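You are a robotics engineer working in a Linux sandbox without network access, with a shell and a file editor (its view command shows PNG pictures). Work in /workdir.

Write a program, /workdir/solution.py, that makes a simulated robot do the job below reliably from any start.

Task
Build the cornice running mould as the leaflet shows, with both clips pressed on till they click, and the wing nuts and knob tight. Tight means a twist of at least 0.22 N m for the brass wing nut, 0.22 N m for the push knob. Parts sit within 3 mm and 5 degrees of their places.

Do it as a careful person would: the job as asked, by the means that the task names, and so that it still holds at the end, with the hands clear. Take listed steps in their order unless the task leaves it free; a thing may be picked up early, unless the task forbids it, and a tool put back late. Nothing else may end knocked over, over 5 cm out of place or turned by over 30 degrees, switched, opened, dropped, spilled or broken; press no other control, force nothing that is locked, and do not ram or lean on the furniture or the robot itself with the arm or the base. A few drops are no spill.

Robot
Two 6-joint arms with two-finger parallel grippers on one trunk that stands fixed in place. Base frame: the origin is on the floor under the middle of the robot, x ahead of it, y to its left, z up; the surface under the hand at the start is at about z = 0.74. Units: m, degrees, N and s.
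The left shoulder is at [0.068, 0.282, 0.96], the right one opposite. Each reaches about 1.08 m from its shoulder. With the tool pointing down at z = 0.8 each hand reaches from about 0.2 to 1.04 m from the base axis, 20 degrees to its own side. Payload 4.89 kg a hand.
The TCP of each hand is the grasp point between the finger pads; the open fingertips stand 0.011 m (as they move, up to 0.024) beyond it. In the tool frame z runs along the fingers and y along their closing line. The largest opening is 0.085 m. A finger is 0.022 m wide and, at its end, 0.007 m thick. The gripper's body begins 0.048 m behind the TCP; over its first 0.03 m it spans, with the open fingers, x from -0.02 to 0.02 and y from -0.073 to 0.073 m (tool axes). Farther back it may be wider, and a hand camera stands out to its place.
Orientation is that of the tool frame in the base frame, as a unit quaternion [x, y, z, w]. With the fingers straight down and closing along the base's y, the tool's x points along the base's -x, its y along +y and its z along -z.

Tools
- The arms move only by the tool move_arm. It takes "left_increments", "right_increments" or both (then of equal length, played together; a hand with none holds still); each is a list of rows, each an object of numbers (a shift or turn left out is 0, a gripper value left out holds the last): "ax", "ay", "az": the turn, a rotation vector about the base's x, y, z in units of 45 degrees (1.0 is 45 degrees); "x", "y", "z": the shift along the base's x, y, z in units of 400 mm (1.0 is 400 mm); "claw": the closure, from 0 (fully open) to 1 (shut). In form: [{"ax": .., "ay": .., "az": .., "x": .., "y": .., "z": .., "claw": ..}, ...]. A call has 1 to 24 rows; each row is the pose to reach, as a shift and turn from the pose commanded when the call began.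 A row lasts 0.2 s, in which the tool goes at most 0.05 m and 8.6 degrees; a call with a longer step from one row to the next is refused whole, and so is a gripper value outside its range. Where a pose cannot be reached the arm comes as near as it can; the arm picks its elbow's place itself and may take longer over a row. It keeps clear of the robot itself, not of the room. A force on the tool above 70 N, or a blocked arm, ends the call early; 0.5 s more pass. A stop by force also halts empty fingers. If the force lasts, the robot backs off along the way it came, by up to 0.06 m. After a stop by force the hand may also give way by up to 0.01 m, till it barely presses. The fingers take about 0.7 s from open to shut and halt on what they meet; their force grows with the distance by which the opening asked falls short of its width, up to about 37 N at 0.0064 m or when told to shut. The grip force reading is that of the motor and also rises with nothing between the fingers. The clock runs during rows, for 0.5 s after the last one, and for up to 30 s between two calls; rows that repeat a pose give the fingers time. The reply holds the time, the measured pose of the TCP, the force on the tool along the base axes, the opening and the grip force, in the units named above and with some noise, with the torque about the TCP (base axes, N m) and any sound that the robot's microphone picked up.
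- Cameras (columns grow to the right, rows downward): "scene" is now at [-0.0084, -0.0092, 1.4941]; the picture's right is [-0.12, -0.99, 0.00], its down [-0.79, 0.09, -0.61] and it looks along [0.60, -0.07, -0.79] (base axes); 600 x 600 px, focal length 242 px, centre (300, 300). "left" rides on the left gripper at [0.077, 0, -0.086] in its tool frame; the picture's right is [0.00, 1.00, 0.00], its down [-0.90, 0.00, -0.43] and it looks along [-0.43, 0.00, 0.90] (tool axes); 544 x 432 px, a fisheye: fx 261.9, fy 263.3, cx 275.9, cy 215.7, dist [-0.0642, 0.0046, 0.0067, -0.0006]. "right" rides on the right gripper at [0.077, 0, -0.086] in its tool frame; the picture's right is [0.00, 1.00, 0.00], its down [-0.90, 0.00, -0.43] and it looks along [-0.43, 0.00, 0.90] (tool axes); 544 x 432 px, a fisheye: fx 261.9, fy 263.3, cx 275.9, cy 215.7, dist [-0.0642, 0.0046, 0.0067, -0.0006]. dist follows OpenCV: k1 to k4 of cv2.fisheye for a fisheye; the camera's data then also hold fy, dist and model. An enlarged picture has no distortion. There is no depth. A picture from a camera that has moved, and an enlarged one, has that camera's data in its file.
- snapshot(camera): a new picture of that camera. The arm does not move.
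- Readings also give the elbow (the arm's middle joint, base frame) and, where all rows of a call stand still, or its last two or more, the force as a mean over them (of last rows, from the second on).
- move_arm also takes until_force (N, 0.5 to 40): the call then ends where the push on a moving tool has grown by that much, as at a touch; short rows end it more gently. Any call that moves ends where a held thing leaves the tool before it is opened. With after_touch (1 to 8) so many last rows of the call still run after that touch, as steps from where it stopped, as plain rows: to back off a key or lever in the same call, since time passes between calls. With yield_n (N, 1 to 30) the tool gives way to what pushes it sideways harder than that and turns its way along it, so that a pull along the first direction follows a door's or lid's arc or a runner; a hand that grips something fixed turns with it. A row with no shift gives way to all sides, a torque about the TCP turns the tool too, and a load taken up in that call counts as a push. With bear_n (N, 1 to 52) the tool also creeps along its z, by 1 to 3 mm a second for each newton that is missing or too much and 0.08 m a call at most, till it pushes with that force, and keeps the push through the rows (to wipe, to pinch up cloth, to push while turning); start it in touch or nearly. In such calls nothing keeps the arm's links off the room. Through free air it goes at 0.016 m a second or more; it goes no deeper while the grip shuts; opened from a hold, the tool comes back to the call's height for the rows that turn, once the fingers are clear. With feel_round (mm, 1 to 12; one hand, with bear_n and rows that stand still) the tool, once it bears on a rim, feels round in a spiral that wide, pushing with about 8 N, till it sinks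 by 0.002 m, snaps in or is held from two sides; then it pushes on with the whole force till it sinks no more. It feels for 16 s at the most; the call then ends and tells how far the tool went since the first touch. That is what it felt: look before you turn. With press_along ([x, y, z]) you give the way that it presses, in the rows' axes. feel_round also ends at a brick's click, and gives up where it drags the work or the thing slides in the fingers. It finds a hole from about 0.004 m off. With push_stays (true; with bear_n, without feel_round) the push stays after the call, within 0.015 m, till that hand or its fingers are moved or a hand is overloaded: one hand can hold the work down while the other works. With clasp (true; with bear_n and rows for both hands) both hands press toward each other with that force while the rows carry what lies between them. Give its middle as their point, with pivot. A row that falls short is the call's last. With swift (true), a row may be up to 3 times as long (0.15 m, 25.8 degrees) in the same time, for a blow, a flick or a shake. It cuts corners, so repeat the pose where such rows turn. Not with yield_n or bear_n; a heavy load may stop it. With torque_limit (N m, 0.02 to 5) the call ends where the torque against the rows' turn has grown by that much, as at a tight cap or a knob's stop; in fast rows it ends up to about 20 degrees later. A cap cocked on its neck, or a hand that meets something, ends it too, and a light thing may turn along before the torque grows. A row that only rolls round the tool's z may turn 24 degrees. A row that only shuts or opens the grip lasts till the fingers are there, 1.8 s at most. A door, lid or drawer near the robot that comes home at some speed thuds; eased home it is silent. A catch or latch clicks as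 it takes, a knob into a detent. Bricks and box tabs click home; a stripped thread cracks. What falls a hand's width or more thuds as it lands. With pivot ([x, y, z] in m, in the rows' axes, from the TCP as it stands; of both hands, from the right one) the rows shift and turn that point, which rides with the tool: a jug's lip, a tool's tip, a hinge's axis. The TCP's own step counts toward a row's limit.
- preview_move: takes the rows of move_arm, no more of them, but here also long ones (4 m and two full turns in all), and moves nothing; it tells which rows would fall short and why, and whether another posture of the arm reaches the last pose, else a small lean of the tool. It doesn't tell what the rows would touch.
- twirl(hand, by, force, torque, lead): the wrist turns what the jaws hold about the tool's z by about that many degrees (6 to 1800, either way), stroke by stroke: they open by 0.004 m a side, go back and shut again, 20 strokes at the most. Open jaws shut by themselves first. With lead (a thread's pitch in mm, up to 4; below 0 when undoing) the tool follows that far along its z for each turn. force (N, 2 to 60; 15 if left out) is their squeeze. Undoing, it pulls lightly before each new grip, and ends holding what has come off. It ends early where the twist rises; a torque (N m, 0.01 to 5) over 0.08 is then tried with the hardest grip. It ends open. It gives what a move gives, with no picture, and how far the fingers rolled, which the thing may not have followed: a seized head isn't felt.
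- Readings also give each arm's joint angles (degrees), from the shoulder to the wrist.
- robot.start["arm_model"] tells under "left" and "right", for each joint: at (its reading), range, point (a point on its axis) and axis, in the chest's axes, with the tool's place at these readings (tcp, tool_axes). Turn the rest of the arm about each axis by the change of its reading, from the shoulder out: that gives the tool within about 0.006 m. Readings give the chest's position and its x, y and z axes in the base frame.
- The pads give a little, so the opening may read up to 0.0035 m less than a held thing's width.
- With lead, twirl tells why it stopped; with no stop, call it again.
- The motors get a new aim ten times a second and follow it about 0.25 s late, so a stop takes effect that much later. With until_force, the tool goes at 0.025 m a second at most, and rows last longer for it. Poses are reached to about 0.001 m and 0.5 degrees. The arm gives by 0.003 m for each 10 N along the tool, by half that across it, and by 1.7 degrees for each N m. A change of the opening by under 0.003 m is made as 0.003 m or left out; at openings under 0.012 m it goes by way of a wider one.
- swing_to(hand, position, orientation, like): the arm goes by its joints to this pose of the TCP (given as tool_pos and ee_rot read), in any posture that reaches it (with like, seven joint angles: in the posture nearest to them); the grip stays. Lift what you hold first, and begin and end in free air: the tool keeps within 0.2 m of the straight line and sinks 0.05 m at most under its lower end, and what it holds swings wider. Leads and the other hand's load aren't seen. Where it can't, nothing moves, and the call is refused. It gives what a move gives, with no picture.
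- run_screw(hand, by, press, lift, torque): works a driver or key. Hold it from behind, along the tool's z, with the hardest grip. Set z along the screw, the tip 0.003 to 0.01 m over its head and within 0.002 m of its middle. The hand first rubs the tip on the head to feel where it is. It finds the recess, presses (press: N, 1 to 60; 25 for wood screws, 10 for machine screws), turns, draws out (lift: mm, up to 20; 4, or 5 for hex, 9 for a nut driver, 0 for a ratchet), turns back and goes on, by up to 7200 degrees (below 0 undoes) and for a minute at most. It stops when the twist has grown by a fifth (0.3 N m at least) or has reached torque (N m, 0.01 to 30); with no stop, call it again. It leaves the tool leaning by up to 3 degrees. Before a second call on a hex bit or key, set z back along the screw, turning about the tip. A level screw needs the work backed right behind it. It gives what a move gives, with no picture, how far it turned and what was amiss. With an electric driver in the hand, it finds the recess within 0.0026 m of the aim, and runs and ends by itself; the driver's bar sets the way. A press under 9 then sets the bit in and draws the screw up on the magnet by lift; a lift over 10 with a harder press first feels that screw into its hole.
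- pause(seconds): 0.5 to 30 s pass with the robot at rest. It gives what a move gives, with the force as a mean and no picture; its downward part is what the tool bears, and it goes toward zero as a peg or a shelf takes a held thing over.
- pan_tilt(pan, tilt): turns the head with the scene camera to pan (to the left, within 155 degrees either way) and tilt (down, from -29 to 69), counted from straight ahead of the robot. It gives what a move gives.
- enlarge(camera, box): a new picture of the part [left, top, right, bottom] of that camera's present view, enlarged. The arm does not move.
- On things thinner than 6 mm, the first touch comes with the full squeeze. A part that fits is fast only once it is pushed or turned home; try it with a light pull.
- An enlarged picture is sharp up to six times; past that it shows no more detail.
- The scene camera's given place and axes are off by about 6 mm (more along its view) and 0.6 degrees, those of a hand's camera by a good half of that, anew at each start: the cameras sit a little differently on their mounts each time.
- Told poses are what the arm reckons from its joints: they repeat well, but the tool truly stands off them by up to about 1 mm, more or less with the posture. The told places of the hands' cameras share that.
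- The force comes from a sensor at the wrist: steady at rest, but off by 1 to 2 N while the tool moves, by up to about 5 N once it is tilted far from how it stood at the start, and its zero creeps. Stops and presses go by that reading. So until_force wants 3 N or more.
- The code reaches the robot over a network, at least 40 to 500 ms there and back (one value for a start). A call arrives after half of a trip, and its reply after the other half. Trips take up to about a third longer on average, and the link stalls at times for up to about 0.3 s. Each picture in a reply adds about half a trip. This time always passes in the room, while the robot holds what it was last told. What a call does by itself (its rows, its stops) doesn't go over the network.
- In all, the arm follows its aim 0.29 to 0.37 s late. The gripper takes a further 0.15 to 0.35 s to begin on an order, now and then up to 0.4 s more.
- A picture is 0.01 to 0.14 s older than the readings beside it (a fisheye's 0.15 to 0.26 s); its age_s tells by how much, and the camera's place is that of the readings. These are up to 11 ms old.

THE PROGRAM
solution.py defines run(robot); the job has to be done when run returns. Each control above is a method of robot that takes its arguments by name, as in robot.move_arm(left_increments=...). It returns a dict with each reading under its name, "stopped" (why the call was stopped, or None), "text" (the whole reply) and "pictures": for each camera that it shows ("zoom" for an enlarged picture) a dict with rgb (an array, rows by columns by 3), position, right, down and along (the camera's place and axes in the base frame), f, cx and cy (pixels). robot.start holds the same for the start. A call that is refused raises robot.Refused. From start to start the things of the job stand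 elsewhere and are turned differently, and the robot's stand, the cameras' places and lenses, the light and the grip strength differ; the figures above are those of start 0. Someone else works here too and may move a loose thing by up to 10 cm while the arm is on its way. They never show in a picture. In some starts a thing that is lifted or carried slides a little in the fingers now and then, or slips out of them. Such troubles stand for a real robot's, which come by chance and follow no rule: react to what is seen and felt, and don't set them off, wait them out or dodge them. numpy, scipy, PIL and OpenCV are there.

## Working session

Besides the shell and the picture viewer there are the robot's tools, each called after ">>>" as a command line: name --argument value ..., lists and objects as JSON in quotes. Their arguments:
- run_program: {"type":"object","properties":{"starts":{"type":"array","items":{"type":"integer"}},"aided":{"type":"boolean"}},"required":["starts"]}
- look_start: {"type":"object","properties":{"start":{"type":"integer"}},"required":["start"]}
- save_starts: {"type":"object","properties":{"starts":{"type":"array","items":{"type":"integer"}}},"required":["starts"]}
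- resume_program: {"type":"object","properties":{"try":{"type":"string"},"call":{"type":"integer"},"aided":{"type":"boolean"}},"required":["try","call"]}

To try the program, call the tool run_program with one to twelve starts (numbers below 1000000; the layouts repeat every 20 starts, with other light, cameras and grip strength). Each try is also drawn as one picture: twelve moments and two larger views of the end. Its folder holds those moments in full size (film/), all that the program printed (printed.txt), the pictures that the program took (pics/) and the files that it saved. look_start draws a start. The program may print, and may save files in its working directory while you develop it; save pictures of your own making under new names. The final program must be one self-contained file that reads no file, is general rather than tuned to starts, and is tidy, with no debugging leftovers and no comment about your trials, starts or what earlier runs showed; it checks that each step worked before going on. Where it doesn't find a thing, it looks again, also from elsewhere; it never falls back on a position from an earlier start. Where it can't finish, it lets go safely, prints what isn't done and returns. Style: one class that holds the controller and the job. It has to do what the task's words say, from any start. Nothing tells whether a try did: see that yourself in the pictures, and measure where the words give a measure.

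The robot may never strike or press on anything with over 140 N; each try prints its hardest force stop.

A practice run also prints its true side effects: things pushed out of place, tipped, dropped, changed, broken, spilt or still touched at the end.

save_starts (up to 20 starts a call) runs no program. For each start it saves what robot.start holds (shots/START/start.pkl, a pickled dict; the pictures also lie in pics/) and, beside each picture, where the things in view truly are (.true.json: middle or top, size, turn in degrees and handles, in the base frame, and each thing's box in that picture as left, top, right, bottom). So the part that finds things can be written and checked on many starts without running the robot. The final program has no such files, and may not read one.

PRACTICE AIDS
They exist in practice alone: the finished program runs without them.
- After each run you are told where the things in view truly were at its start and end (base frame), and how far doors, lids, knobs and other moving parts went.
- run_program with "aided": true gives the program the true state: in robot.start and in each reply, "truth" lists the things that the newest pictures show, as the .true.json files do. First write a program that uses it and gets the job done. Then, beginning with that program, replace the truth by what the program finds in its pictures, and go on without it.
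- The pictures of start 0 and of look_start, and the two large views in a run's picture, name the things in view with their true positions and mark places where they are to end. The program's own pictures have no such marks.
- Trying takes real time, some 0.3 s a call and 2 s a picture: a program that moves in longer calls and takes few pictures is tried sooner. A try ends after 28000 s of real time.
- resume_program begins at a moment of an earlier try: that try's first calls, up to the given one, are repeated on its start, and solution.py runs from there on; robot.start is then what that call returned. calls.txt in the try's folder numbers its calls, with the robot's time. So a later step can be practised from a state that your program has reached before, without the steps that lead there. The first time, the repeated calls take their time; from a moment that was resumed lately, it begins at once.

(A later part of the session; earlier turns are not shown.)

```bash
cd /workdir && cat src/a_geometry.py src/b_parts.py
```

```text
"""Builds the cornice running mould with two arms, guided by the hands' cameras and by touch.

Lengths are in millimetres and angles in degrees; a pose is a 4 x 4 matrix. The mould's frame
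lies on the bench under the middle of the slipper: x runs to the green stud, y along the stock.
"""
import functools
import itertools
from types import SimpleNamespace

import cv2
import numpy as np
from scipy import ndimage
from scipy.spatial import ConvexHull
from scipy.spatial.transform import Rotation

X, Y, Z = np.eye(3)
BENCH, BENCH_FRONT = 740.0, 195.0
HANDS = ("left", "right")


# ---------------------------------------------------------------------------- poses

def shift(x=0.0, y=0.0, z=0.0):
    pose = np.eye(4)
    pose[:3, 3] = x, y, z
    return pose


def turn(axis, angle=1.0):
    pose = np.eye(4)
    pose[:3, :3] = cv2.Rodrigues(np.radians(angle) * np.asarray(axis, float))[0]
    return pose


def on_bench(x, y, yaw=0.0):
    return shift(x, y, BENCH) @ turn(Z, yaw)


def inverse(pose):
    return np.linalg.inv(pose)


def apply(pose, points):
    return np.asarray(points, float) @ pose[:3, :3].T + pose[:3, 3]


def turn_between(start, end):
    """The rotation vector, in the base's axes, that takes one pose's axes to another's."""
    return Rotation.from_matrix(end[:3, :3] @ start[:3, :3].T).as_rotvec(degrees=True)


def difference(start, end):
    """The distance and the angle between two poses."""
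    return length(end[:3, 3] - start[:3, 3]), length(turn_between(start, end))


def heading(vector):
    return np.degrees(np.arctan2(vector[1], vector[0]))


def lean(pose):
    """The angle between a pose's z and the upright."""
    return np.degrees(np.arccos(np.clip(pose[2, 2], -1, 1)))


def length(vectors):
    return np.linalg.norm(vectors, axis=-1)


def unit(vectors):
    return vectors / (length(vectors)[..., None] + 1e-12)


def wrap(angle):
    return (angle + 180.0) % 360.0 - 180.0


DOWN = turn(Y, 180)


# ---------------------------------------------------------------------------- shapes

def box(xs, ys, zs):
    return np.array(list(itertools.product(xs, ys, zs)), float)


def lathe(profile, x=0.0, y=0.0, sides=24):
    """The corners of a round solid with a profile of (radius, height) pairs."""
    angles = np.arange(sides) * 2 * np.pi / sides
    return np.array([(x + r * np.cos(a), y + r * np.sin(a), z)
                     for r, z in profile for a in angles])


def sheet(thickness, outline):
    """The corners of an upright plate with an outline of (y, z) pairs."""
    return np.array([(x, y, z) for x in (-thickness / 2, thickness / 2) for y, z in outline])


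def edge_samples(a, b, normal_1, normal_2, spacing):
    """Rows of (point, direction, normal, normal) along the edge from a to b."""
    count = max(1, int(round(length(b - a) / spacing)))
    return [(a + (b - a) * (i + 0.5) / count, unit(b - a), normal_1, normal_2)
            for i in range(count)]


def circle(radius, x, y, z, normal=Z):
    """Edge samples of a level rim or painted ring."""
    angles = np.linspace(0, 2 * np.pi, int(12 + 2 * radius), endpoint=False)
    return [((x + radius * np.cos(a), y + radius * np.sin(a), z), (-np.sin(a), np.cos(a), 0),
             normal, normal) for a in angles]


def bore(radius, x, y, height):
    return circle(radius, x, y, height) + circle(radius, x, y, 0, -Z)


def shape(solids, marks=(), spacing=2.5):
    """A union of convex solids, each given by its corners, with the edges that may show."""
    hulls = [ConvexHull(corners) for corners in solids]
    planes = [np.unique(hull.equations.round(5), axis=0) for hull in hulls]
    rows = []
    for i, hull in enumerate(hulls):
        samples = []
        for face, neighbours in enumerate(hull.neighbors):
            for k, other in enumerate(neighbours):
                normals = hull.equations[[face, other], :3]
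                if face < other and normals[0] @ normals[1] < 0.9999:
                    a, b = hull.points[np.delete(hull.simplices[face], k)]
                    samples += edge_samples(a, b, *normals, spacing)
        samples = np.array(samples)
        for faces in planes[:i] + planes[i + 1:]:
            samples = samples[(samples[:, 0] @ faces[:, :3].T + faces[:, 3]).max(1) > 0.01]
        rows += list(samples)
    edges = np.array(rows + list(marks), float)
    fold = (edges[:, 2] * edges[:, 3]).sum(1)
    corners = np.vstack(solids)
    middle = (corners.min(0) + corners.max(0)) / 2
    return SimpleNamespace(solids=solids, planes=planes, edges=edges, corners=corners,
                           sharp=(fold < 0.8) | (fold > 0.9999), middle=middle,
                           radius=length(corners - middle).max())


def gap_to(form, pose, points):
    """About how far each point lies outside a shape (below zero inside it)."""
    local = apply(inverse(pose), points)
    return np.min([(local @ faces[:, :3].T + faces[:, 3]).max(1) for faces in form.planes], 0)


def hidden(points, eye, things, margin=-0.1):
    """Which points are covered, as seen from the eye, by any of the (shape, pose) things."""
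    covered = np.zeros(len(points), bool)
    for form, pose in things:
        into = inverse(pose)
        start, origin = apply(into, points), apply(into, eye)
        near = length(np.cross(unit(start - origin), form.middle - origin)) < form.radius + 5
        for faces in form.planes if near.any() else ():
            out = start[near] @ faces[:, :3].T + faces[:, 3] - margin
            rate = (origin - start[near]) @ faces[:, :3].T + 1e-9
            enter = np.where(rate < 0, -out / rate, 0).max(1)
            leave = np.where(rate > 0, -out / rate, 1).min(1)
            covered[near] |= enter < leave
    return covered


# ---------------------------------------------------------------------------- the kit

STUD_X, STUD_Y = 115.0, 115.0
DOWEL_X = (-21.4, 32.75)
PLATE_TOP = 85.0


def peg(x, y, bottom, top):
    return lathe([(4, bottom), (4, top - 2.5), (2.6, top)], x, y, sides=16)


def notched(thickness, near, far, top):
    """The part of a plate that straddles the slipper."""
    legs = [[(end, 8), (39.2 * side, 8), (37.7 * side, 11), (37.7 * side, 20), (end, 20)]
            for side, end in ((-1, near), (1, far))]
    body = [(near, 20), (far, 20), (far, top), (near, top)]
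    return [sheet(thickness, outline) for outline in (body, *legs)]


def arch(thickness, underside):
    """The part of a plate that reaches out from the slipper, over an underside of (y, z)."""
    return [sheet(thickness, [(a, low), (b, next_low), (b, PLATE_TOP), (a, PLATE_TOP)])
            for (a, low), (b, next_low) in zip(underside, underside[1:]) if b > a]


def clip_marks():
    """The rims of the two orange patches on the stock."""
    top = PLATE_TOP + 0.1
    return [row for y in (61, 77, 160, 176)
            for row in edge_samples(np.array([-5, y, top]), np.array([5, y, top]), Z, Z, 1.5)]


WING = [(6, 2.5), (16, 5), (21, 12), (20, 19), (14.3, 20), (6, 10.5)]
SHAPES = {
    "slipper": shape(
        [box((-140, 140), (-37.5, 37.5), (0, 20)), peg(-STUD_X, 0, 20.1, 111),
         peg(STUD_X, 0, 20.1, 121), *(peg(x, y, 20.1, 50) for x in DOWEL_X for y in (-20, 20))],
        circle(18, -STUD_X, 0, 20.1) + circle(18, STUD_X, 0, 20.1), spacing=4),
    "cheek block": shape([box((-15, 15), (-32, 32), (0, 40))],
                         bore(4.5, 0, -20, 40) + bore(4.5, 0, 20, 40)),
    "stock": shape(
        notched(12, -55, 49, PLATE_TOP) + [peg(0, STUD_Y, PLATE_TOP + 0.1, 119)]
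        + arch(12, [(49, 57), (74.5, 54.5), (165, 12), (165, 0), (185, 0)]), clip_marks(), 4),
    "zinc profile": shape(
        notched(2.4, -55, 51.5, PLATE_TOP)
        + arch(2.4, [(51.5, 52), (65, 52), (65, 46), (80, 45.5), (116, 22.5), (131, 21.5),
                     (131, 16), (148, 12), (155, 4), (165, 4), (165, 0), (185, 0)]), spacing=4),
    "packing piece": shape(notched(8, -52, 52, 98), spacing=3),
    "clip": shape([box((-10.4, 10.4), (-10.7, 10.7), (14.3, 21.6)),
                   box((-10.4, -8), (-10.8, 10.8), (0, 14.3)),
                   box((8, 10.4), (-10.8, 10.8), (0, 14.3))], spacing=1.5),
    "red pillar": shape([lathe([(12, 0), (12, 65)], sides=32)], bore(4.5, 0, 0, 65)),
    "green pillar": shape([lathe([(12, 0), (12, 75)], sides=32)], bore(4.5, 0, 0, 75)),
    "brace": shape([box((-94.3, 94.3), (-12, 12), (0, 10))],
                   bore(5.1, -81.3, 0, 10) + bore(5.1, 81.3, 0, 10), spacing=3.5),
    "wing nut": shape([lathe([(8, 0), (8, 11)], sides=32),
                       *(apply(turn(Z, angle), sheet(4, WING)) for angle in (90, -90))],
                      bore(4.3, 0, 0, 11), spacing=1.5),
    "knob": shape([lathe([(12, 17), (19, 24.5), (19, 40.5), (12, 47)], sides=12),
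                   lathe([(12, 0), (12, 17)], sides=24)], circle(4.3, 0, 0, 0, -Z), spacing=2),
}
RACK = shape([box((-31, 31), (-66, 196), (-12, 0)), box((-26, 26), (-36, 36), (0, 58))],
             spacing=50)
ZONE = shape([box((-160, 160), (-68, 68), (0, 10)),
              np.vstack([box((-165, 165), (-68, 60), (0, 10)), box((-40, 50), (212,), (0, 10))])],
             spacing=50)


def make_kind(name, count, colour, repeat, grips, tips=(), props=(), reversible=False, raised=0.0):
    """What is known of a kind of part.

    colour gives the ranges of its hue and saturation and its least brightness against the
    bench; it looks the same when turned by repeat. Each grip is a point between the pads, the
    rotation vector that takes y to their closing line, and the width. tips are the turns with
    which it may lie on the bench, props those with which it may lean on something.
    """
    form = SHAPES[name]
    rests = [turn(*tip) @ shift(*-form.middle) for tip in ((Z, 0), *tips, *props)]
    rests = [shift(z=-apply(rest, form.corners)[:, 2].min()) @ rest for rest in rests]
    rests[0] = shift(z=raised) @ rests[0]
    spins = [turn(Z, angle) for angle in range(0, 360, repeat or 30)]
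    flip = shift(*form.middle) @ turn(X, 180) @ shift(*-form.middle)
    return SimpleNamespace(name=name, form=form, count=count, colour=colour, repeat=repeat,
                           grips=grips, rests=rests[:1 + len(tips)], lies=rests, spins=spins,
                           twins=spins + [flip @ spin for spin in spins] * reversible)


WOOD, BROWN = (18, 75, 0.08, 0.85, 0.9), (-8, 27, 0.22, 1.1, 0)
TOPPLED = [(Y, angle * way) for angle in (25, 50, 72, 90) for way in (-1, 1)]
PLATES = ("stock", "zinc profile", "packing piece")
KINDS = {kind.name: kind for kind in (
    make_kind("slipper", 1, WOOD, 360, [((x, 0, 12), 0 * Z, 75) for x in (0, 8, -8)]),
    make_kind("stock", 1, WOOD, 360, [((0, 64, 62), 90 * Z, 12)], [], TOPPLED, raised=12),
    make_kind("packing piece", 1, (34, 68, 0.45, 1.1, 0), 180,
              [((0, 0, z), 90 * Z, 8) for z in (83, 95)], [], TOPPLED[::2] + [(X, 90)],
              raised=20),
    make_kind("zinc profile", 1, (-400, 400, -1, 0.42, 1.2), 360,
              [((0, 62, z), 90 * Z, 2.4) for z in (73, 88)], [], TOPPLED, raised=12),
    make_kind("brace", 2, BROWN, 180,
              [((x, 0, 10.5), 0 * Z, 24) for x in (0, 15, -15, 30, -30)]
              + [((x, 12, 5), 90 * X, 10) for x in (0, 30, -30)],
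              [(X, 90)], [(X, 55), (Y, 15), (Y, 30), (Y, 45)], True),
    make_kind("cheek block", 2, BROWN, 180, [((0, 0, 20), 90 * Z, 30), ((0, 0, 20), 0 * Z, 64)],
              [(Y, 90), (X, 90)], [(Y, 25), (X, 25)], True),
    make_kind("red pillar", 1, (-18, 11, 0.33, 1.1, 0), 0,
              [((0, 0, z), 0 * Z, 24) for z in (48, 58, 36, 24)], [(Y, 90)], [(Y, 78)], True),
    make_kind("green pillar", 1, (80, 182, 0.17, 1.1, 0), 0,
              [((0, 0, z), 0 * Z, 24) for z in (58, 68, 44, 28)], [(Y, 90)], [(Y, 78)], True),
    make_kind("knob", 1, (-400, 400, -1, 0.42, 1.45), 30, [((0, 0, 32), 15 * Z, 38)],
              [(turn(Z, 15)[:3, 1], 74), (X, 180)], [(turn(Z, 15)[:3, 1], tip) for tip in (90, 136)]),
    make_kind("clip", 2, (4, 42, 0.28, 1.1, 0.7), 180,
              [((0, 0, 11), 90 * Z, 20.8), ((0, 0, 11), 0 * Z, 22), ((0, 0, 11), 90 * X, 22)],
              [(Y, 90), (X, 90), (X, 180)]),
    make_kind("wing nut", 2, (25, 72, 0.15, 1.1, 0.1), 180,
              [((0, 0, 10.5), 0 * Z, 16), ((0, 0, 12), 90 * Z, 42)], [(X, 90), (X, 180)],
              [(X, 140)]))}


def make_seat(name, title, place, rise, base="slipper"):
    """A part's place on the slipper or the stock, and how far above it the part first enters."""
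    spins = KINDS["knob" if name == "wing nut" else name].spins
    return SimpleNamespace(name=name, title=title, place=place, rise=rise, base=base, spins=spins)


SEATS = (
    make_seat("cheek block", "red side's cheek block", shift(DOWEL_X[0], 0, 20), 30),
    make_seat("cheek block", "green side's cheek block", shift(DOWEL_X[1], 0, 20), 30),
    make_seat("stock", "stock", shift(0.4), 12),
    make_seat("zinc profile", "zinc profile", shift(7.8), 12),
    make_seat("packing piece", "packing piece", shift(13.2), 12),
    make_seat("clip", "inner clip", shift(1.3, 69, 71), 14, "stock"),
    make_seat("clip", "outer clip", shift(1.3, 168, 71), 14, "stock"),
    make_seat("red pillar", "red pillar", shift(-STUD_X, 0, 20), 91),
    make_seat("green pillar", "green pillar", shift(STUD_X, 0, 20), 101),
    make_seat("brace", "red side's brace", shift(-STUD_X, 0, 85), 34),
    make_seat("brace", "green side's brace", shift(STUD_X, 0, 95), 26),
    make_seat("wing nut", "red side's wing nut", shift(-STUD_X, 0, 95), 16),
    make_seat("wing nut", "green side's wing nut", shift(STUD_X, 0, 105), 16),
    make_seat("knob", "knob", shift(0, STUD_Y, 105), 14, "stock"))


# ---------------------------------------------------------------------------- the hand and arm

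FULL_OPENING = 85.3
WRIST = 242.0  # from the TCP back to the wrist's last bend
TRUNK = 242.0  # how near the wrist may come to the trunk's axis


def fingertip(opening):
    """How far the fingertips stand beyond the TCP."""
    return float(np.interp(opening, (0, 10, 21, 32, 43, 54, 64, 75, 85),
                           (24.0, 24.4, 24.3, 23.6, 22.2, 20.2, 17.8, 14.6, 11.0)))


def hand_solids(opening):
    """The gripper and its camera as convex solids in the tool's frame; the pads come first."""
    half, tip = opening / 2, fingertip(opening)
    elbow = 63 + opening / 8
    finger = [box((-11, 11), (half, half + 7), (tip - 38, tip)),
              box((-8, 8), (half + 7, half + 13.5), (tip - 42, tip - 6.5)),
              box((-18, 18), (half + 1, half + 30), (tip - 55, tip - 39)),
              np.vstack([box((-18, 18), (half + 1, half + 30), (tip - 55,)),
                         box((-18, 18), (6, elbow), (-62, -90))])]
    return [solid * (1, side, 1) for solid in finger for side in (-1, 1)] + [
        box((-20, 20), (-35, 35), (-90, -48)), lathe([(30, -80), (40, -97), (40, -190)], sides=8),
        box((-56, -30), (-18, 18), (-126, -82)), box((38, 97), (-15, 15), (-128, -84))]


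@functools.lru_cache(None)
def hand_cover(opening):
    """What of the hand its own camera sees."""
    return shape(hand_solids(opening)[:-1], spacing=50)


@functools.lru_cache(None)
def hand_points(opening):
    """Points all over the hand's surface."""
    points = []
    for corners in hand_solids(opening):
        faces = ConvexHull(corners).equations
        spacing = 5 if corners[:, 2].max() > -20 else 10
        grid = box(*(np.linspace(low, high, int((high - low) / spacing) + 2)
                     for low, high in zip(corners.min(0), corners.max(0))))
        depth = (grid @ faces[:, :3].T + faces[:, 3]).max(1)
        points += [corners, grid[(depth < 0.1) & (depth > -4)]]
    return np.vstack(points)


def make_arm(model, chest):
    """The six moving joints of an arm, in the base frame."""
    moving = [i for i, (low, high) in enumerate(model["range"]) if high > low]
    tool = shift(*1000 * np.array(model["tcp"]))
    tool[:3, :3] = Rotation.from_matrix(np.array(model["tool_axes"]).T).as_matrix()
    return SimpleNamespace(
        moving=moving, tool=chest @ tool, at=np.array(model["at"])[moving],
        limits=np.array(model["range"])[moving],
        points=apply(chest, 1000 * np.array(model["point"])[moving]),
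        axes=np.array(model["axis"])[moving] @ chest[:3, :3].T)


def forward(arm, angles):
    """The tool's pose, and a point and the axis of each joint."""
    chain, points, axes = np.eye(4), [], []
    for point, axis, angle in zip(arm.points, arm.axes, angles - arm.at):
        points.append(apply(chain, point))
        axes.append(chain[:3, :3] @ axis)
        chain = chain @ shift(*point) @ turn(axis, angle) @ shift(*-point)
    return chain @ arm.tool, np.array(points), np.array(axes)


def solve_arm(arm, goal, margin=0.0):
    """The joint angles that reach a pose with a margin to their ends, or None."""
    swing = heading(goal[:3, 3] - arm.points[0]) - heading(arm.tool[:3, 3] - arm.points[0])
    angles = arm.at + np.eye(6)[0] * swing * arm.axes[0, 2]
    for _ in range(25):
        tool, points, axes = forward(arm, angles)
        miss = np.concatenate([goal[:3, 3] - tool[:3, 3], 4 * turn_between(tool, goal)])
        if length(miss) < 0.2:
            angles[5] = wrap(angles[5])
            free = (angles > arm.limits[:, 0] + margin) & (angles < arm.limits[:, 1] - margin)
            return angles if free.all() else None
        rates = np.hstack([np.radians(np.cross(axes, tool[:3, 3] - points)), 4 * axes]).T
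        step = np.linalg.solve(rates.T @ rates + 0.02 * np.eye(6), rates.T @ miss)
        angles = angles + step * min(1, 30 / abs(step).max())
    return None
```

```bash
cd /workdir && cat src/c_vision.py src/d_finding.py
```

```text
# ---------------------------------------------------------------------------- cameras

def make_view(picture, camera):
    """A picture with its lens and its camera's pose (x right, y down, z along the view)."""
    told = np.eye(4)
    axes = np.array([picture["right"], picture["down"], picture["along"]], float).T
    told[:3, :3] = Rotation.from_matrix(axes).as_matrix()
    told[:3, 3] = 1000 * np.array(picture["position"], float)
    focal = np.array([picture["f"], picture.get("fy", picture["f"])], float)
    return SimpleNamespace(
        camera=camera, told=told, pose=told, focal=focal, covers=[], cache={},
        centre=np.array([picture["cx"], picture["cy"]], float) - 0.5,
        fisheye=picture["dist"] if picture.get("model") == "fisheye" else None,
        rgb=cv2.GaussianBlur(np.asarray(picture["rgb"], np.float32), (0, 0), 0.6))


def distort(view, angle):
    return angle * (1 + sum(k * angle ** (2 * i + 2) for i, k in enumerate(view.fisheye)))


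def project(view, points):
    local = (np.asarray(points, float) - view.pose[:3, 3]) @ view.pose[:3, :3]
    if view.fisheye is None:
        scale = 1 / np.maximum(local[..., 2], 1e-3)
    else:
        aside = length(local[..., :2]) + 1e-9
        scale = distort(view, np.minimum(np.arctan2(aside, local[..., 2]), 1.6)) / aside
    return local[..., :2] * scale[..., None] * view.focal + view.centre


def camera_rays(view, pixels):
    """The unit rays through some pixels, in the camera's axes."""
    flat = (np.asarray(pixels, float) - view.centre) / view.focal
    depth = np.ones(flat.shape[:-1])
    if view.fisheye is not None:
        angles = np.linspace(0, 1.6, 800)
        angle = np.interp(length(flat), distort(view, angles), angles)
        flat, depth = unit(flat) * np.sin(angle)[..., None], np.cos(angle)
    return unit(np.concatenate([flat, np.asarray(depth)[..., None]], -1))


def at_height(view, pixels, height):
    """Where the rays through some pixels meet a level plane."""
    rays = camera_rays(view, pixels) @ view.pose[:3, :3].T
    reach = (height - view.pose[2, 3]) / np.minimum(rays[..., 2], -1e-3)
    return view.pose[:3, 3] + rays * reach[..., None]


def in_picture(view, pixels, border=4):
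    size = np.array(view.rgb.shape[1::-1])
    inside = ((pixels > border) & (pixels < size - 1 - border)).all(-1)
    if view.fisheye is not None:
        inside &= length((pixels - view.centre) / view.focal) < 0.97
    return inside


def sample(image, pixels, mode=cv2.INTER_LINEAR):
    """The image's values at an array of pixels."""
    grid = np.asarray(pixels, np.float32).reshape(len(pixels), -1, 2)
    values = cv2.remap(image, grid, None, mode, borderMode=cv2.BORDER_REPLICATE)
    return values.reshape(pixels.shape[:-1] + image.shape[2:])


# ---------------------------------------------------------------------------- fitting edges

def outline_edges(view, form, pose):
    """The edge samples of a shape that face a camera, in the shape's own frame."""
    eye = view.pose[:3, 3]
    sight = unit(apply(inverse(pose), eye) - form.edges[:, 0])
    facing = np.einsum("nkj,nj->nk", form.edges[:, 2:], sight)
    outline = (facing[:, 0] > 0) != (facing[:, 1] > 0)
    edges = form.edges[outline | (form.sharp & (facing.min(1) > 0.12)), :2]
    return edges[~hidden(apply(pose, edges[:, 0]), eye, [(form, pose)])]


def visible_edges(view, form, pose, others=()):
    """Those of them that show in the picture."""
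    edges = outline_edges(view, form, pose)
    points = apply(pose, edges[:, 0])
    return edges[in_picture(view, project(view, points))
                 & ~hidden(points, view.pose[:3, 3], others)
                 & ~hidden(points, view.pose[:3, 3], view.covers, margin=1.5)]


def edge_lines(view, pose, edges):
    """The pixel, direction and normal of each edge sample in the picture."""
    pixels = project(view, apply(pose, edges[:, 0]))
    along = unit(project(view, apply(pose, edges[:, 0] + 0.1 * edges[:, 1])) - pixels)
    return pixels, along, along[:, ::-1] * (1, -1)


def edge_maps(view):
    """For each of twelve directions, how clearly an edge with that normal shows at each pixel."""
    if "edges" not in view.cache:
        smooth = cv2.GaussianBlur(view.rgb, (0, 0), 0.6)
        dx, dy = (cv2.Sobel(smooth, cv2.CV_32F, *order, scale=1 / 8) for order in ((1, 0), (0, 1)))
        xx, yy, xy = (dx * dx).sum(2), (dy * dy).sum(2), (dx * dy).sum(2)
        power = np.hypot(xx - yy, 2 * xy) / (3 + 0.06 * length(smooth)) ** 2
        clarity = power / (0.4 + 0.5 * power + 0.5 * cv2.dilate(power, np.ones((3, 3))))
        angle = np.arctan2(2 * xy, xx - yy)
        view.cache["edges"] = np.array([
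            255 * clarity * np.maximum(0, np.cos(angle - k * np.pi / 6)) ** 2 for k in range(12)
        ]).astype(np.uint8)
    return view.cache["edges"]


def edge_nearness(view, blur):
    """For each of twelve directions, how near each pixel is to a lone edge with that normal."""
    ways = np.array([cv2.distanceTransform(np.uint8(layer < 110), cv2.DIST_L2, 3)
                     for layer in edge_maps(view)])
    near = 1 / (1 + (ways[:, 1:-1, 1:-1] / blur) ** 2)
    return np.pad(np.maximum(near - np.median(near, 0), 0), ((0, 0), (1, 1), (1, 1)))


def edge_scores(maps, pixels, across, radius):
    """How well edge samples lie on the edge maps, for each shift up to the radius."""
    layers = np.round(np.arctan2(across[:, 1], across[:, 0]) * 12 / np.pi).astype(int) % 12
    total = np.zeros((2 * radius + 1, 2 * radius + 1), np.float32)
    for layer, (u, v) in zip(layers, np.round(pixels).astype(int).tolist()):
        left, top = max(0, radius - u), max(0, radius - v)
        window = maps[layer, v - radius + top:v + radius + 1, u - radius + left:u + radius + 1]
        total[top:top + window.shape[0], left:left + window.shape[1]] += window
    return total / (255 * len(pixels))


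def peak(scores):
    """The shift with the best score, and that score."""
    row, column = np.unravel_index(scores.argmax(), scores.shape)
    return np.array([column, row]) - len(scores) // 2, scores[row, column]


def best_shift(view, pixels, across, radius):
    """The shift of the picture that lays some edge samples best on its edges."""
    rows, columns = np.mgrid[-radius:radius + 1, -radius:radius + 1]
    nearness = 1 - 0.15 * (rows ** 2 + columns ** 2) / radius ** 2
    scores = cv2.GaussianBlur(edge_scores(edge_maps(view), pixels, across, radius), (0, 0), 0.8)
    return peak(scores * nearness)[0]


def seek_edges(view, pixels, along, across, reach):
    """Looks for each edge within reach (pixels) across it.

    Gives the plane through the camera and the edge found, how far off it lay and how clear it is.
    """
    steps = np.arange(-np.ceil(reach) - 2, np.ceil(reach) + 2.1, 0.5)
    line = pixels[:, None] + steps[:, None] * across[:, None]
    profile = sum(sample(view.rgb, line + k * along[:, None], cv2.INTER_CUBIC)
                  for k in (-1.5, 0, 1.5)) / 3
    slope = length(profile[:, 2:] - profile[:, :-2])
    contrast = (slope / (3 + 0.06 * length(profile[:, 1:-1])))[:, 1:-1]
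    before, here, after = slope[:, :-2], slope[:, 1:-1], slope[:, 2:]
    clarity = np.where((here > before) & (here >= after), contrast ** 2 / (0.5 + contrast ** 2), 0)
    best = (clarity * np.exp(-0.5 * (steps[2:-2] / reach) ** 2)).argmax(1)
    pick = np.arange(len(best)), best
    bend = np.minimum(before[pick] - 2 * here[pick] + after[pick], -1e-6)
    offset = steps[2:-2][best] + np.clip(0.25 * (before[pick] - after[pick]) / bend, -0.25, 0.25)
    found = pixels + offset[:, None] * across
    planes = unit(np.cross(camera_rays(view, found - along), camera_rays(view, found + along)))
    return planes, offset, clarity[pick]


def nudge(frame, step):
    """The motion by a step (shift, then rotation vector) given in a frame."""
    return frame @ shift(*step[:3]) @ turn(step[3:]) @ inverse(frame)


def leverage(frame, points, normals):
    """How far points move along their normals for each unit of a step in a frame."""
    arms = np.cross(points - frame[:3, 3], normals)
    return np.hstack([normals @ frame[:3, :3], np.radians(arms @ frame[:3, :3])])


def fit(views, form, pose, play, others=(), reach=4.0, frame=None, mount_play=(0,) * 6):
    """Moves a shape till its edges lie on those in the views.

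    play tells how far the shape may be off along and about the axes of the frame (level, at
    its middle, if left out). With mount_play, the camera's place on its mount is fitted too.
    Gives the pose, the mount's correction, and the number of edge samples and their share found.
    """
    if frame is None:
        frame = shift(*apply(pose, form.middle))
    scale = np.concatenate([play, mount_play])
    state, start, mount = np.zeros(12), pose, np.eye(4)
    for stage, width in enumerate((3, 3, 2.5, 2, 1.5, 1.5)):
        normal, pull, found = np.eye(12), -state, []
        moved = [moved_view(view, mount) for view in views]
        if stage in (0, 2):
            shown = [visible_edges(view, form, pose, others) for view in moved]
        for view, edges in zip(moved, shown):
            if not len(edges):
                continue
            points = apply(pose, edges[:, 0])
            pixels, along, across = edge_lines(view, pose, edges)
            density = view.focal[0] / length(points - view.pose[:3, 3])
            grain = max(1.0, 0.25 * np.median(density))
            if stage == 0:
                pixels += best_shift(view, pixels, across, int(reach * np.median(density)) + 1)
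            span = width * grain
            planes, offset, clarity = seek_edges(view, pixels, along, across, span)
            normals = planes @ view.pose[:3, :3].T * density[:, None]
            miss = ((points - view.pose[:3, 3]) * normals).sum(1)
            rates = scale * np.hstack([leverage(frame, points, normals),
                                       -leverage(view.pose, points, normals)])
            weight = clarity ** 2 / (1 + (offset / (0.5 * span)) ** 2) ** 2 / span ** 2
            normal += rates.T @ (rates * weight[:, None])
            pull -= rates.T @ (weight * miss)
            found.append(clarity * np.exp(-0.5 * (offset / grain) ** 2))
        state = state + np.linalg.solve(normal, pull)
        pose = nudge(frame, (state * scale)[:6]) @ start
        mount = nudge(np.eye(4), (state * scale)[6:])
    count = sum(map(len, found))
    return SimpleNamespace(pose=pose, mount=mount, count=count,
                           support=sum(map(sum, found)) / max(count, 20),
                           weakest=min((share.mean() for share in found), default=0))


def moved_view(view, mount):
    return SimpleNamespace(**{**vars(view), "pose": view.pose @ mount})


# ---------------------------------------------------------------------------- finding parts

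CELL = 2.0
GRID = np.stack(np.meshgrid(np.arange(170, 800, CELL), np.arange(-630, 630, CELL), BENCH,
                            indexing="ij"), -1)[:, :, 0]
COARSE = GRID[::2, ::2]
FLOORS = (0, 12, 20, 60)  # the bench, the rack's board, the slipper and a cheek block on it
FLAT_PLAY = (5, 5, 0, 0, 0, 5)
FREE_PLAY = (8, 8, 8, 6, 6, 8)
RANGE_PLAY = (0, 0, 1, 0, 0, 0)
MOUNT_PLAY = (3, 3, 6, 0, 0, 0)


def within(values, low, high, softness):
    return np.clip(np.minimum(values - low, high - values) / softness + 0.5, 0, 1)


def bench_colour(view):
    pixels = project(view, GRID[15:-80:4, 90:-90:4])
    shown = in_picture(view, pixels) & (sample(silhouette(view, view.covers), pixels) == 0)
    return 1 + np.median(sample(view.rgb, pixels)[shown] if shown.any() else view.rgb[0], axis=0)


def tones(view):
    """The hue, the saturation and the brightness against the bench of each pixel."""
    if "tones" not in view.cache:
        hue, saturation, value = cv2.split(cv2.cvtColor(view.rgb, cv2.COLOR_RGB2HSV))
        view.cache["tones"] = (hue + 90) % 360 - 90, saturation, value / bench_colour(view).max()
    return view.cache["tones"]


def colour_map(view, colour):
    """How well each pixel has a colour; a light colour may also be washed out by glare."""
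    hue, saturation, brightness = tones(view)
    match = (within(hue, *colour[:2], 6) * within(saturation, *colour[2:4], 0.1)
             * within(brightness, colour[4], 99, 0.1 + 0.6 * colour[4]))
    glare = within(view.rgb[..., :2].min(2), 215, 999, 30) * (colour[4] > 0)
    return np.maximum(match, 0.9 * glare)


def standing_out(view, ground):
    """How much each pixel differs in colour from most of those in a mask."""
    hue, saturation, _ = tones(view)
    return np.clip(np.hypot((hue - np.median(hue[ground])) / 10,
                            (saturation - np.median(saturation[ground])) / 0.2) - 0.5, 0, 1)


def silhouette(view, things, margin=0):
    """The pixels that some (shape, pose) things cover."""
    mask = np.zeros(view.rgb.shape[:2], np.uint8)
    for form, pose in things:
        for corners in form.solids:
            pixels = project(view, apply(pose, corners)).clip(-2000, 2000).round()
            cv2.fillConvexPoly(mask, cv2.convexHull(pixels.astype(np.int32)), 1)
    return cv2.dilate(mask, np.ones((2 * margin + 1, 2 * margin + 1), np.uint8))


def on_grid(view, image, grid):
    """An image's values at a grid of points; zero outside the picture."""
    pixels = project(view, grid)
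    return sample(np.float32(image), pixels) * in_picture(view, pixels)


def blobs(chart, size, count):
    """The places and turns where a chart over the bench best shows a patch of a given size."""
    half = int(max(size) / 4 / CELL) + 5
    dx, dy = 2 * CELL * np.mgrid[-half:half + 1, -half:half + 1]
    yaws = np.linspace(0, 180, 1 + int(abs(size[0] - size[1]) / 4), endpoint=False)
    responses = []
    for c, s in zip(np.cos(np.radians(yaws)), np.sin(np.radians(yaws))):
        out = np.maximum(abs(c * dx + s * dy) - size[0] / 2, abs(c * dy - s * dx) - size[1] / 2)
        patch, ring = out < 1, (out > 6) & (out < 16)
        responses.append(cv2.filter2D(chart, -1, patch / patch.sum() - 0.8 * ring / ring.sum()))
    best, found = np.max(responses, 0), []
    while len(found) < count and best.max() > 0.08:
        cell = np.unravel_index(best.argmax(), best.shape)
        found.append((*COARSE[cell][:2], yaws[np.argmax([r[cell] for r in responses])]))
        best[length(COARSE - COARSE[cell]) < max(22, 0.25 * max(size))] = 0
    return found


def colour_match(view, colours, form, pose):
    """How well a shape's silhouette holds a colour that its surroundings lack."""
    inside = silhouette(view, [(form, pose)])
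    ring = silhouette(view, [(form, pose)], 7) - silhouette(view, [(form, pose)], 3)
    return cv2.mean(colours, inside)[0] - 0.6 * cv2.mean(colours, ring)[0]


def best_match(view, form, poses, reach):
    """Of some poses, each free to slide by the reach, the one that lies best on edges."""
    if "wide edges" not in view.cache:
        view.cache["wide edges"] = np.array([
            layer // 2 + cv2.dilate(layer, np.ones((3, 3))) // 2 for layer in edge_maps(view)])
    best = 0, poses[0]
    for pose in poses:
        edges = visible_edges(view, form, pose)
        if len(edges) > 20:
            middle = apply(pose, form.middle)
            radius = int(reach * view.focal[0] / length(middle - view.pose[:3, 3])) + 1
            pixels, _, across = edge_lines(view, pose, edges)
            step, score = peak(edge_scores(view.cache["wide edges"], pixels, across, radius))
            if score > best[0]:
                there = at_height(view, project(view, middle) + step, middle[2])
                best = score, shift(*there - middle) @ pose
    return best[1]


def rated(view, form, poses, reach, colours, known):
    """The score and the fitted pose of the likeliest of some poses of a shape in a view."""
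    pose, tilt = best_match(view, form, poses, reach), 8 * (lean(poses[0]) > 1)
    result = fit([view], form, pose, (4, 4, 0, tilt, tilt, 6), known, 2, mount_play=MOUNT_PLAY)
    shown = result.count / max(len(outline_edges(view, form, result.pose)), 1)
    match = max(colour_match(view, colours, form, result.pose), 0)
    return result.support * (match * min(shown, 1)) ** 0.5, result.pose


def sightings(view, kind, rests, colours, known):
    """The (score, pose) of each place in a view that looks like a kind of part."""
    found = []
    for rest in rests:
        size = np.ptp(apply(rest, kind.form.corners), axis=0)
        grid = COARSE + Z * np.median(apply(rest, kind.form.solids[0])[:, 2])
        steep = unit(view.pose[:3, 3] - grid)[..., 2] > 0.68
        chart = on_grid(view, colours, grid) * steep * (grid[..., 0] > BENCH_FRONT)
        span = 360 if lean(rest) > 1 else max(kind.repeat, 1)
        turns = np.arange(0, span, 15 if size.max() < 50 else 10)
        if size.max() > 100:
            turns = np.add.outer(np.arange(0, span, 180), np.arange(-6, 7) * 360 / size.max())
        for x, y, yaw in blobs(chart, size[:2], 4 + int(400 / size.max())):
            poses = [on_bench(x, y, yaw + angle) @ rest for angle in turns.ravel()]
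            found.append(rated(view, kind.form, poses, 8 + 0.12 * size.max(), colours, known))
    return found


def green_end_ahead(view, pose):
    """The slipper's pose, turned round if its red and green discs show the other way about."""
    def redness(x):
        ring = project(view, apply(pose, lathe([(12, 20)], x)))
        red, green, _ = np.median(sample(view.rgb, ring), axis=0)
        return (red + 1) / (green + 1)

    return pose @ turn(Z, 180 * (redness(STUD_X) > redness(-STUD_X)))


def evidence(result):
    """How much a fit explains: the edges found count for it, those missed against it."""
    return result.count * (result.support - 0.45)


def best_face(views, form, pose, others):
    """The best fit of a shape that is nearly a cube, out of all its quarter turns."""
    fits = []
    for spin in Rotation.create_group("O").as_rotvec(degrees=True):
        turned = pose @ shift(*form.middle) @ turn(spin) @ shift(*-form.middle)
        fits.append(fit(views, form, turned, FLAT_PLAY, others, 1.5, mount_play=RANGE_PLAY))
    return max(fits, key=lambda result: evidence(result) + 8 * (lean(result.pose) < 5)
               - difference(pose, result.pose)[1] / 30)


def fallen_poses(views, form, place):
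    """The likeliest poses of a plate that fell near a place and may lean on anything.

    A swarm of poses is jostled by ever smaller steps; those whose rim lies best on edges go on.
    """
    def posed(states):
        poses = np.tile(np.eye(4), (len(states), 1, 1))
        poses[:, :3, :3] = Rotation.from_euler("ZXY", states[:, 3:], degrees=True).as_matrix()
        poses[:, :3, 3] = states[:, :3] - poses[:, :3, :3] @ form.middle
        poses[:, 2, 3] = BENCH + abs(states[:, 2]) - (poses[:, 2, :3] @ form.corners.T).min(1)
        return poses

    def scored(states, charts):
        poses, total = posed(states), 0
        poses[:, :3, 0] *= np.sign(poses[:, 2:3, 0])
        points = rim[:, 0] @ poses[:, :3, :3].transpose(0, 2, 1) + poses[:, None, :3, 3]
        onward = points + rim[:, 1] @ poses[:, :3, :3].transpose(0, 2, 1)
        for view, chart in zip(views, charts):
            pixels = project(view, points)
            along = project(view, onward) - pixels
            layers = np.round(np.arctan2(-along[..., 0], along[..., 1]) * 12 / np.pi).astype(int) % 12
            pixels = pixels.round().clip(0, np.array(chart.shape[:0:-1]) - 1).astype(int)
            total += np.sqrt(chart[layers, pixels[..., 1], pixels[..., 0]].mean(1))
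        return total - (length(states[:, :2] - place[:2]) / 250) ** 4

    rim = form.edges[form.edges[:, 2:, 0].max(1) > 0.999]
    rim, random = rim[::len(rim) // 40], np.random.default_rng()
    pitch = 15 if form.radius > 100 else 180
    states = random.uniform(-1, 1, (80000, 6)) * (130, 130, 20, 180, pitch, 100)
    states[:, :2] += place[:2]
    for blur, count in (10, 20000), (8, 8000), (6, 4000), (5, 2000), (4, 2000), (3, 1000), (3, 1000), (2, 1000):
        charts = [edge_nearness(view, blur) for view in views]
        scores = np.hstack([scored(batch, charts) for batch in np.array_split(states, 10)])
        best = np.argsort(-scores)[:count]
        states, scores = states[best], scores[best]
        for _ in range(25):
            jostled = states + random.normal(0, 0.4 * blur, states.shape) * (1, 1, 1, 0.6, 0.7, 2)
            gains = np.maximum(scored(jostled, charts) - scores, 0)
            states, scores = np.where(gains[:, None] > 0, jostled, states), scores + gains
    return posed(states[np.argsort(-scores)[:20]])


def measured(views, kind, pose, others):
    """A part's exact pose by views from two sides; it may be propped up on something."""
    rough = fit(views, kind.form, pose, FREE_PLAY, others, 12)
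    free = fit(views, kind.form, rough.pose, (4, 4, 4, 4, 4, 6), others, 3)
    flat = fit(views, kind.form, settled(kind.form, free.pose), FLAT_PLAY, others, 2,
               mount_play=RANGE_PLAY)
    if kind.name == "clip":
        flat = best_face(views, kind.form, flat.pose, others)
    if max(difference(flat.pose, free.pose)) < 4.5 or free.support < flat.support + 0.05:
        return flat
    if kind.form.radius < 25 and difference(settled(kind.form, free.pose), free.pose)[1] < 22:
        free.pose = settled(kind.form, free.pose)
    return free


def settled(form, pose):
    """The nearest pose in which a part lies square, on the bench or a board where one is near."""
    axes = np.vstack([pose[:3, :3].T, -pose[:3, :3].T])
    up, middle = axes[axes[:, 2].argmax()], apply(pose, form.middle)
    pose = nudge(shift(*middle), np.append((0, 0, 0), np.degrees(np.cross(up, Z)))) @ pose
    rise = min(np.add(FLOORS, BENCH - apply(pose, form.corners)[:, 2].min()), key=abs)
    return shift(z=rise * (rise > -6)) @ pose
```

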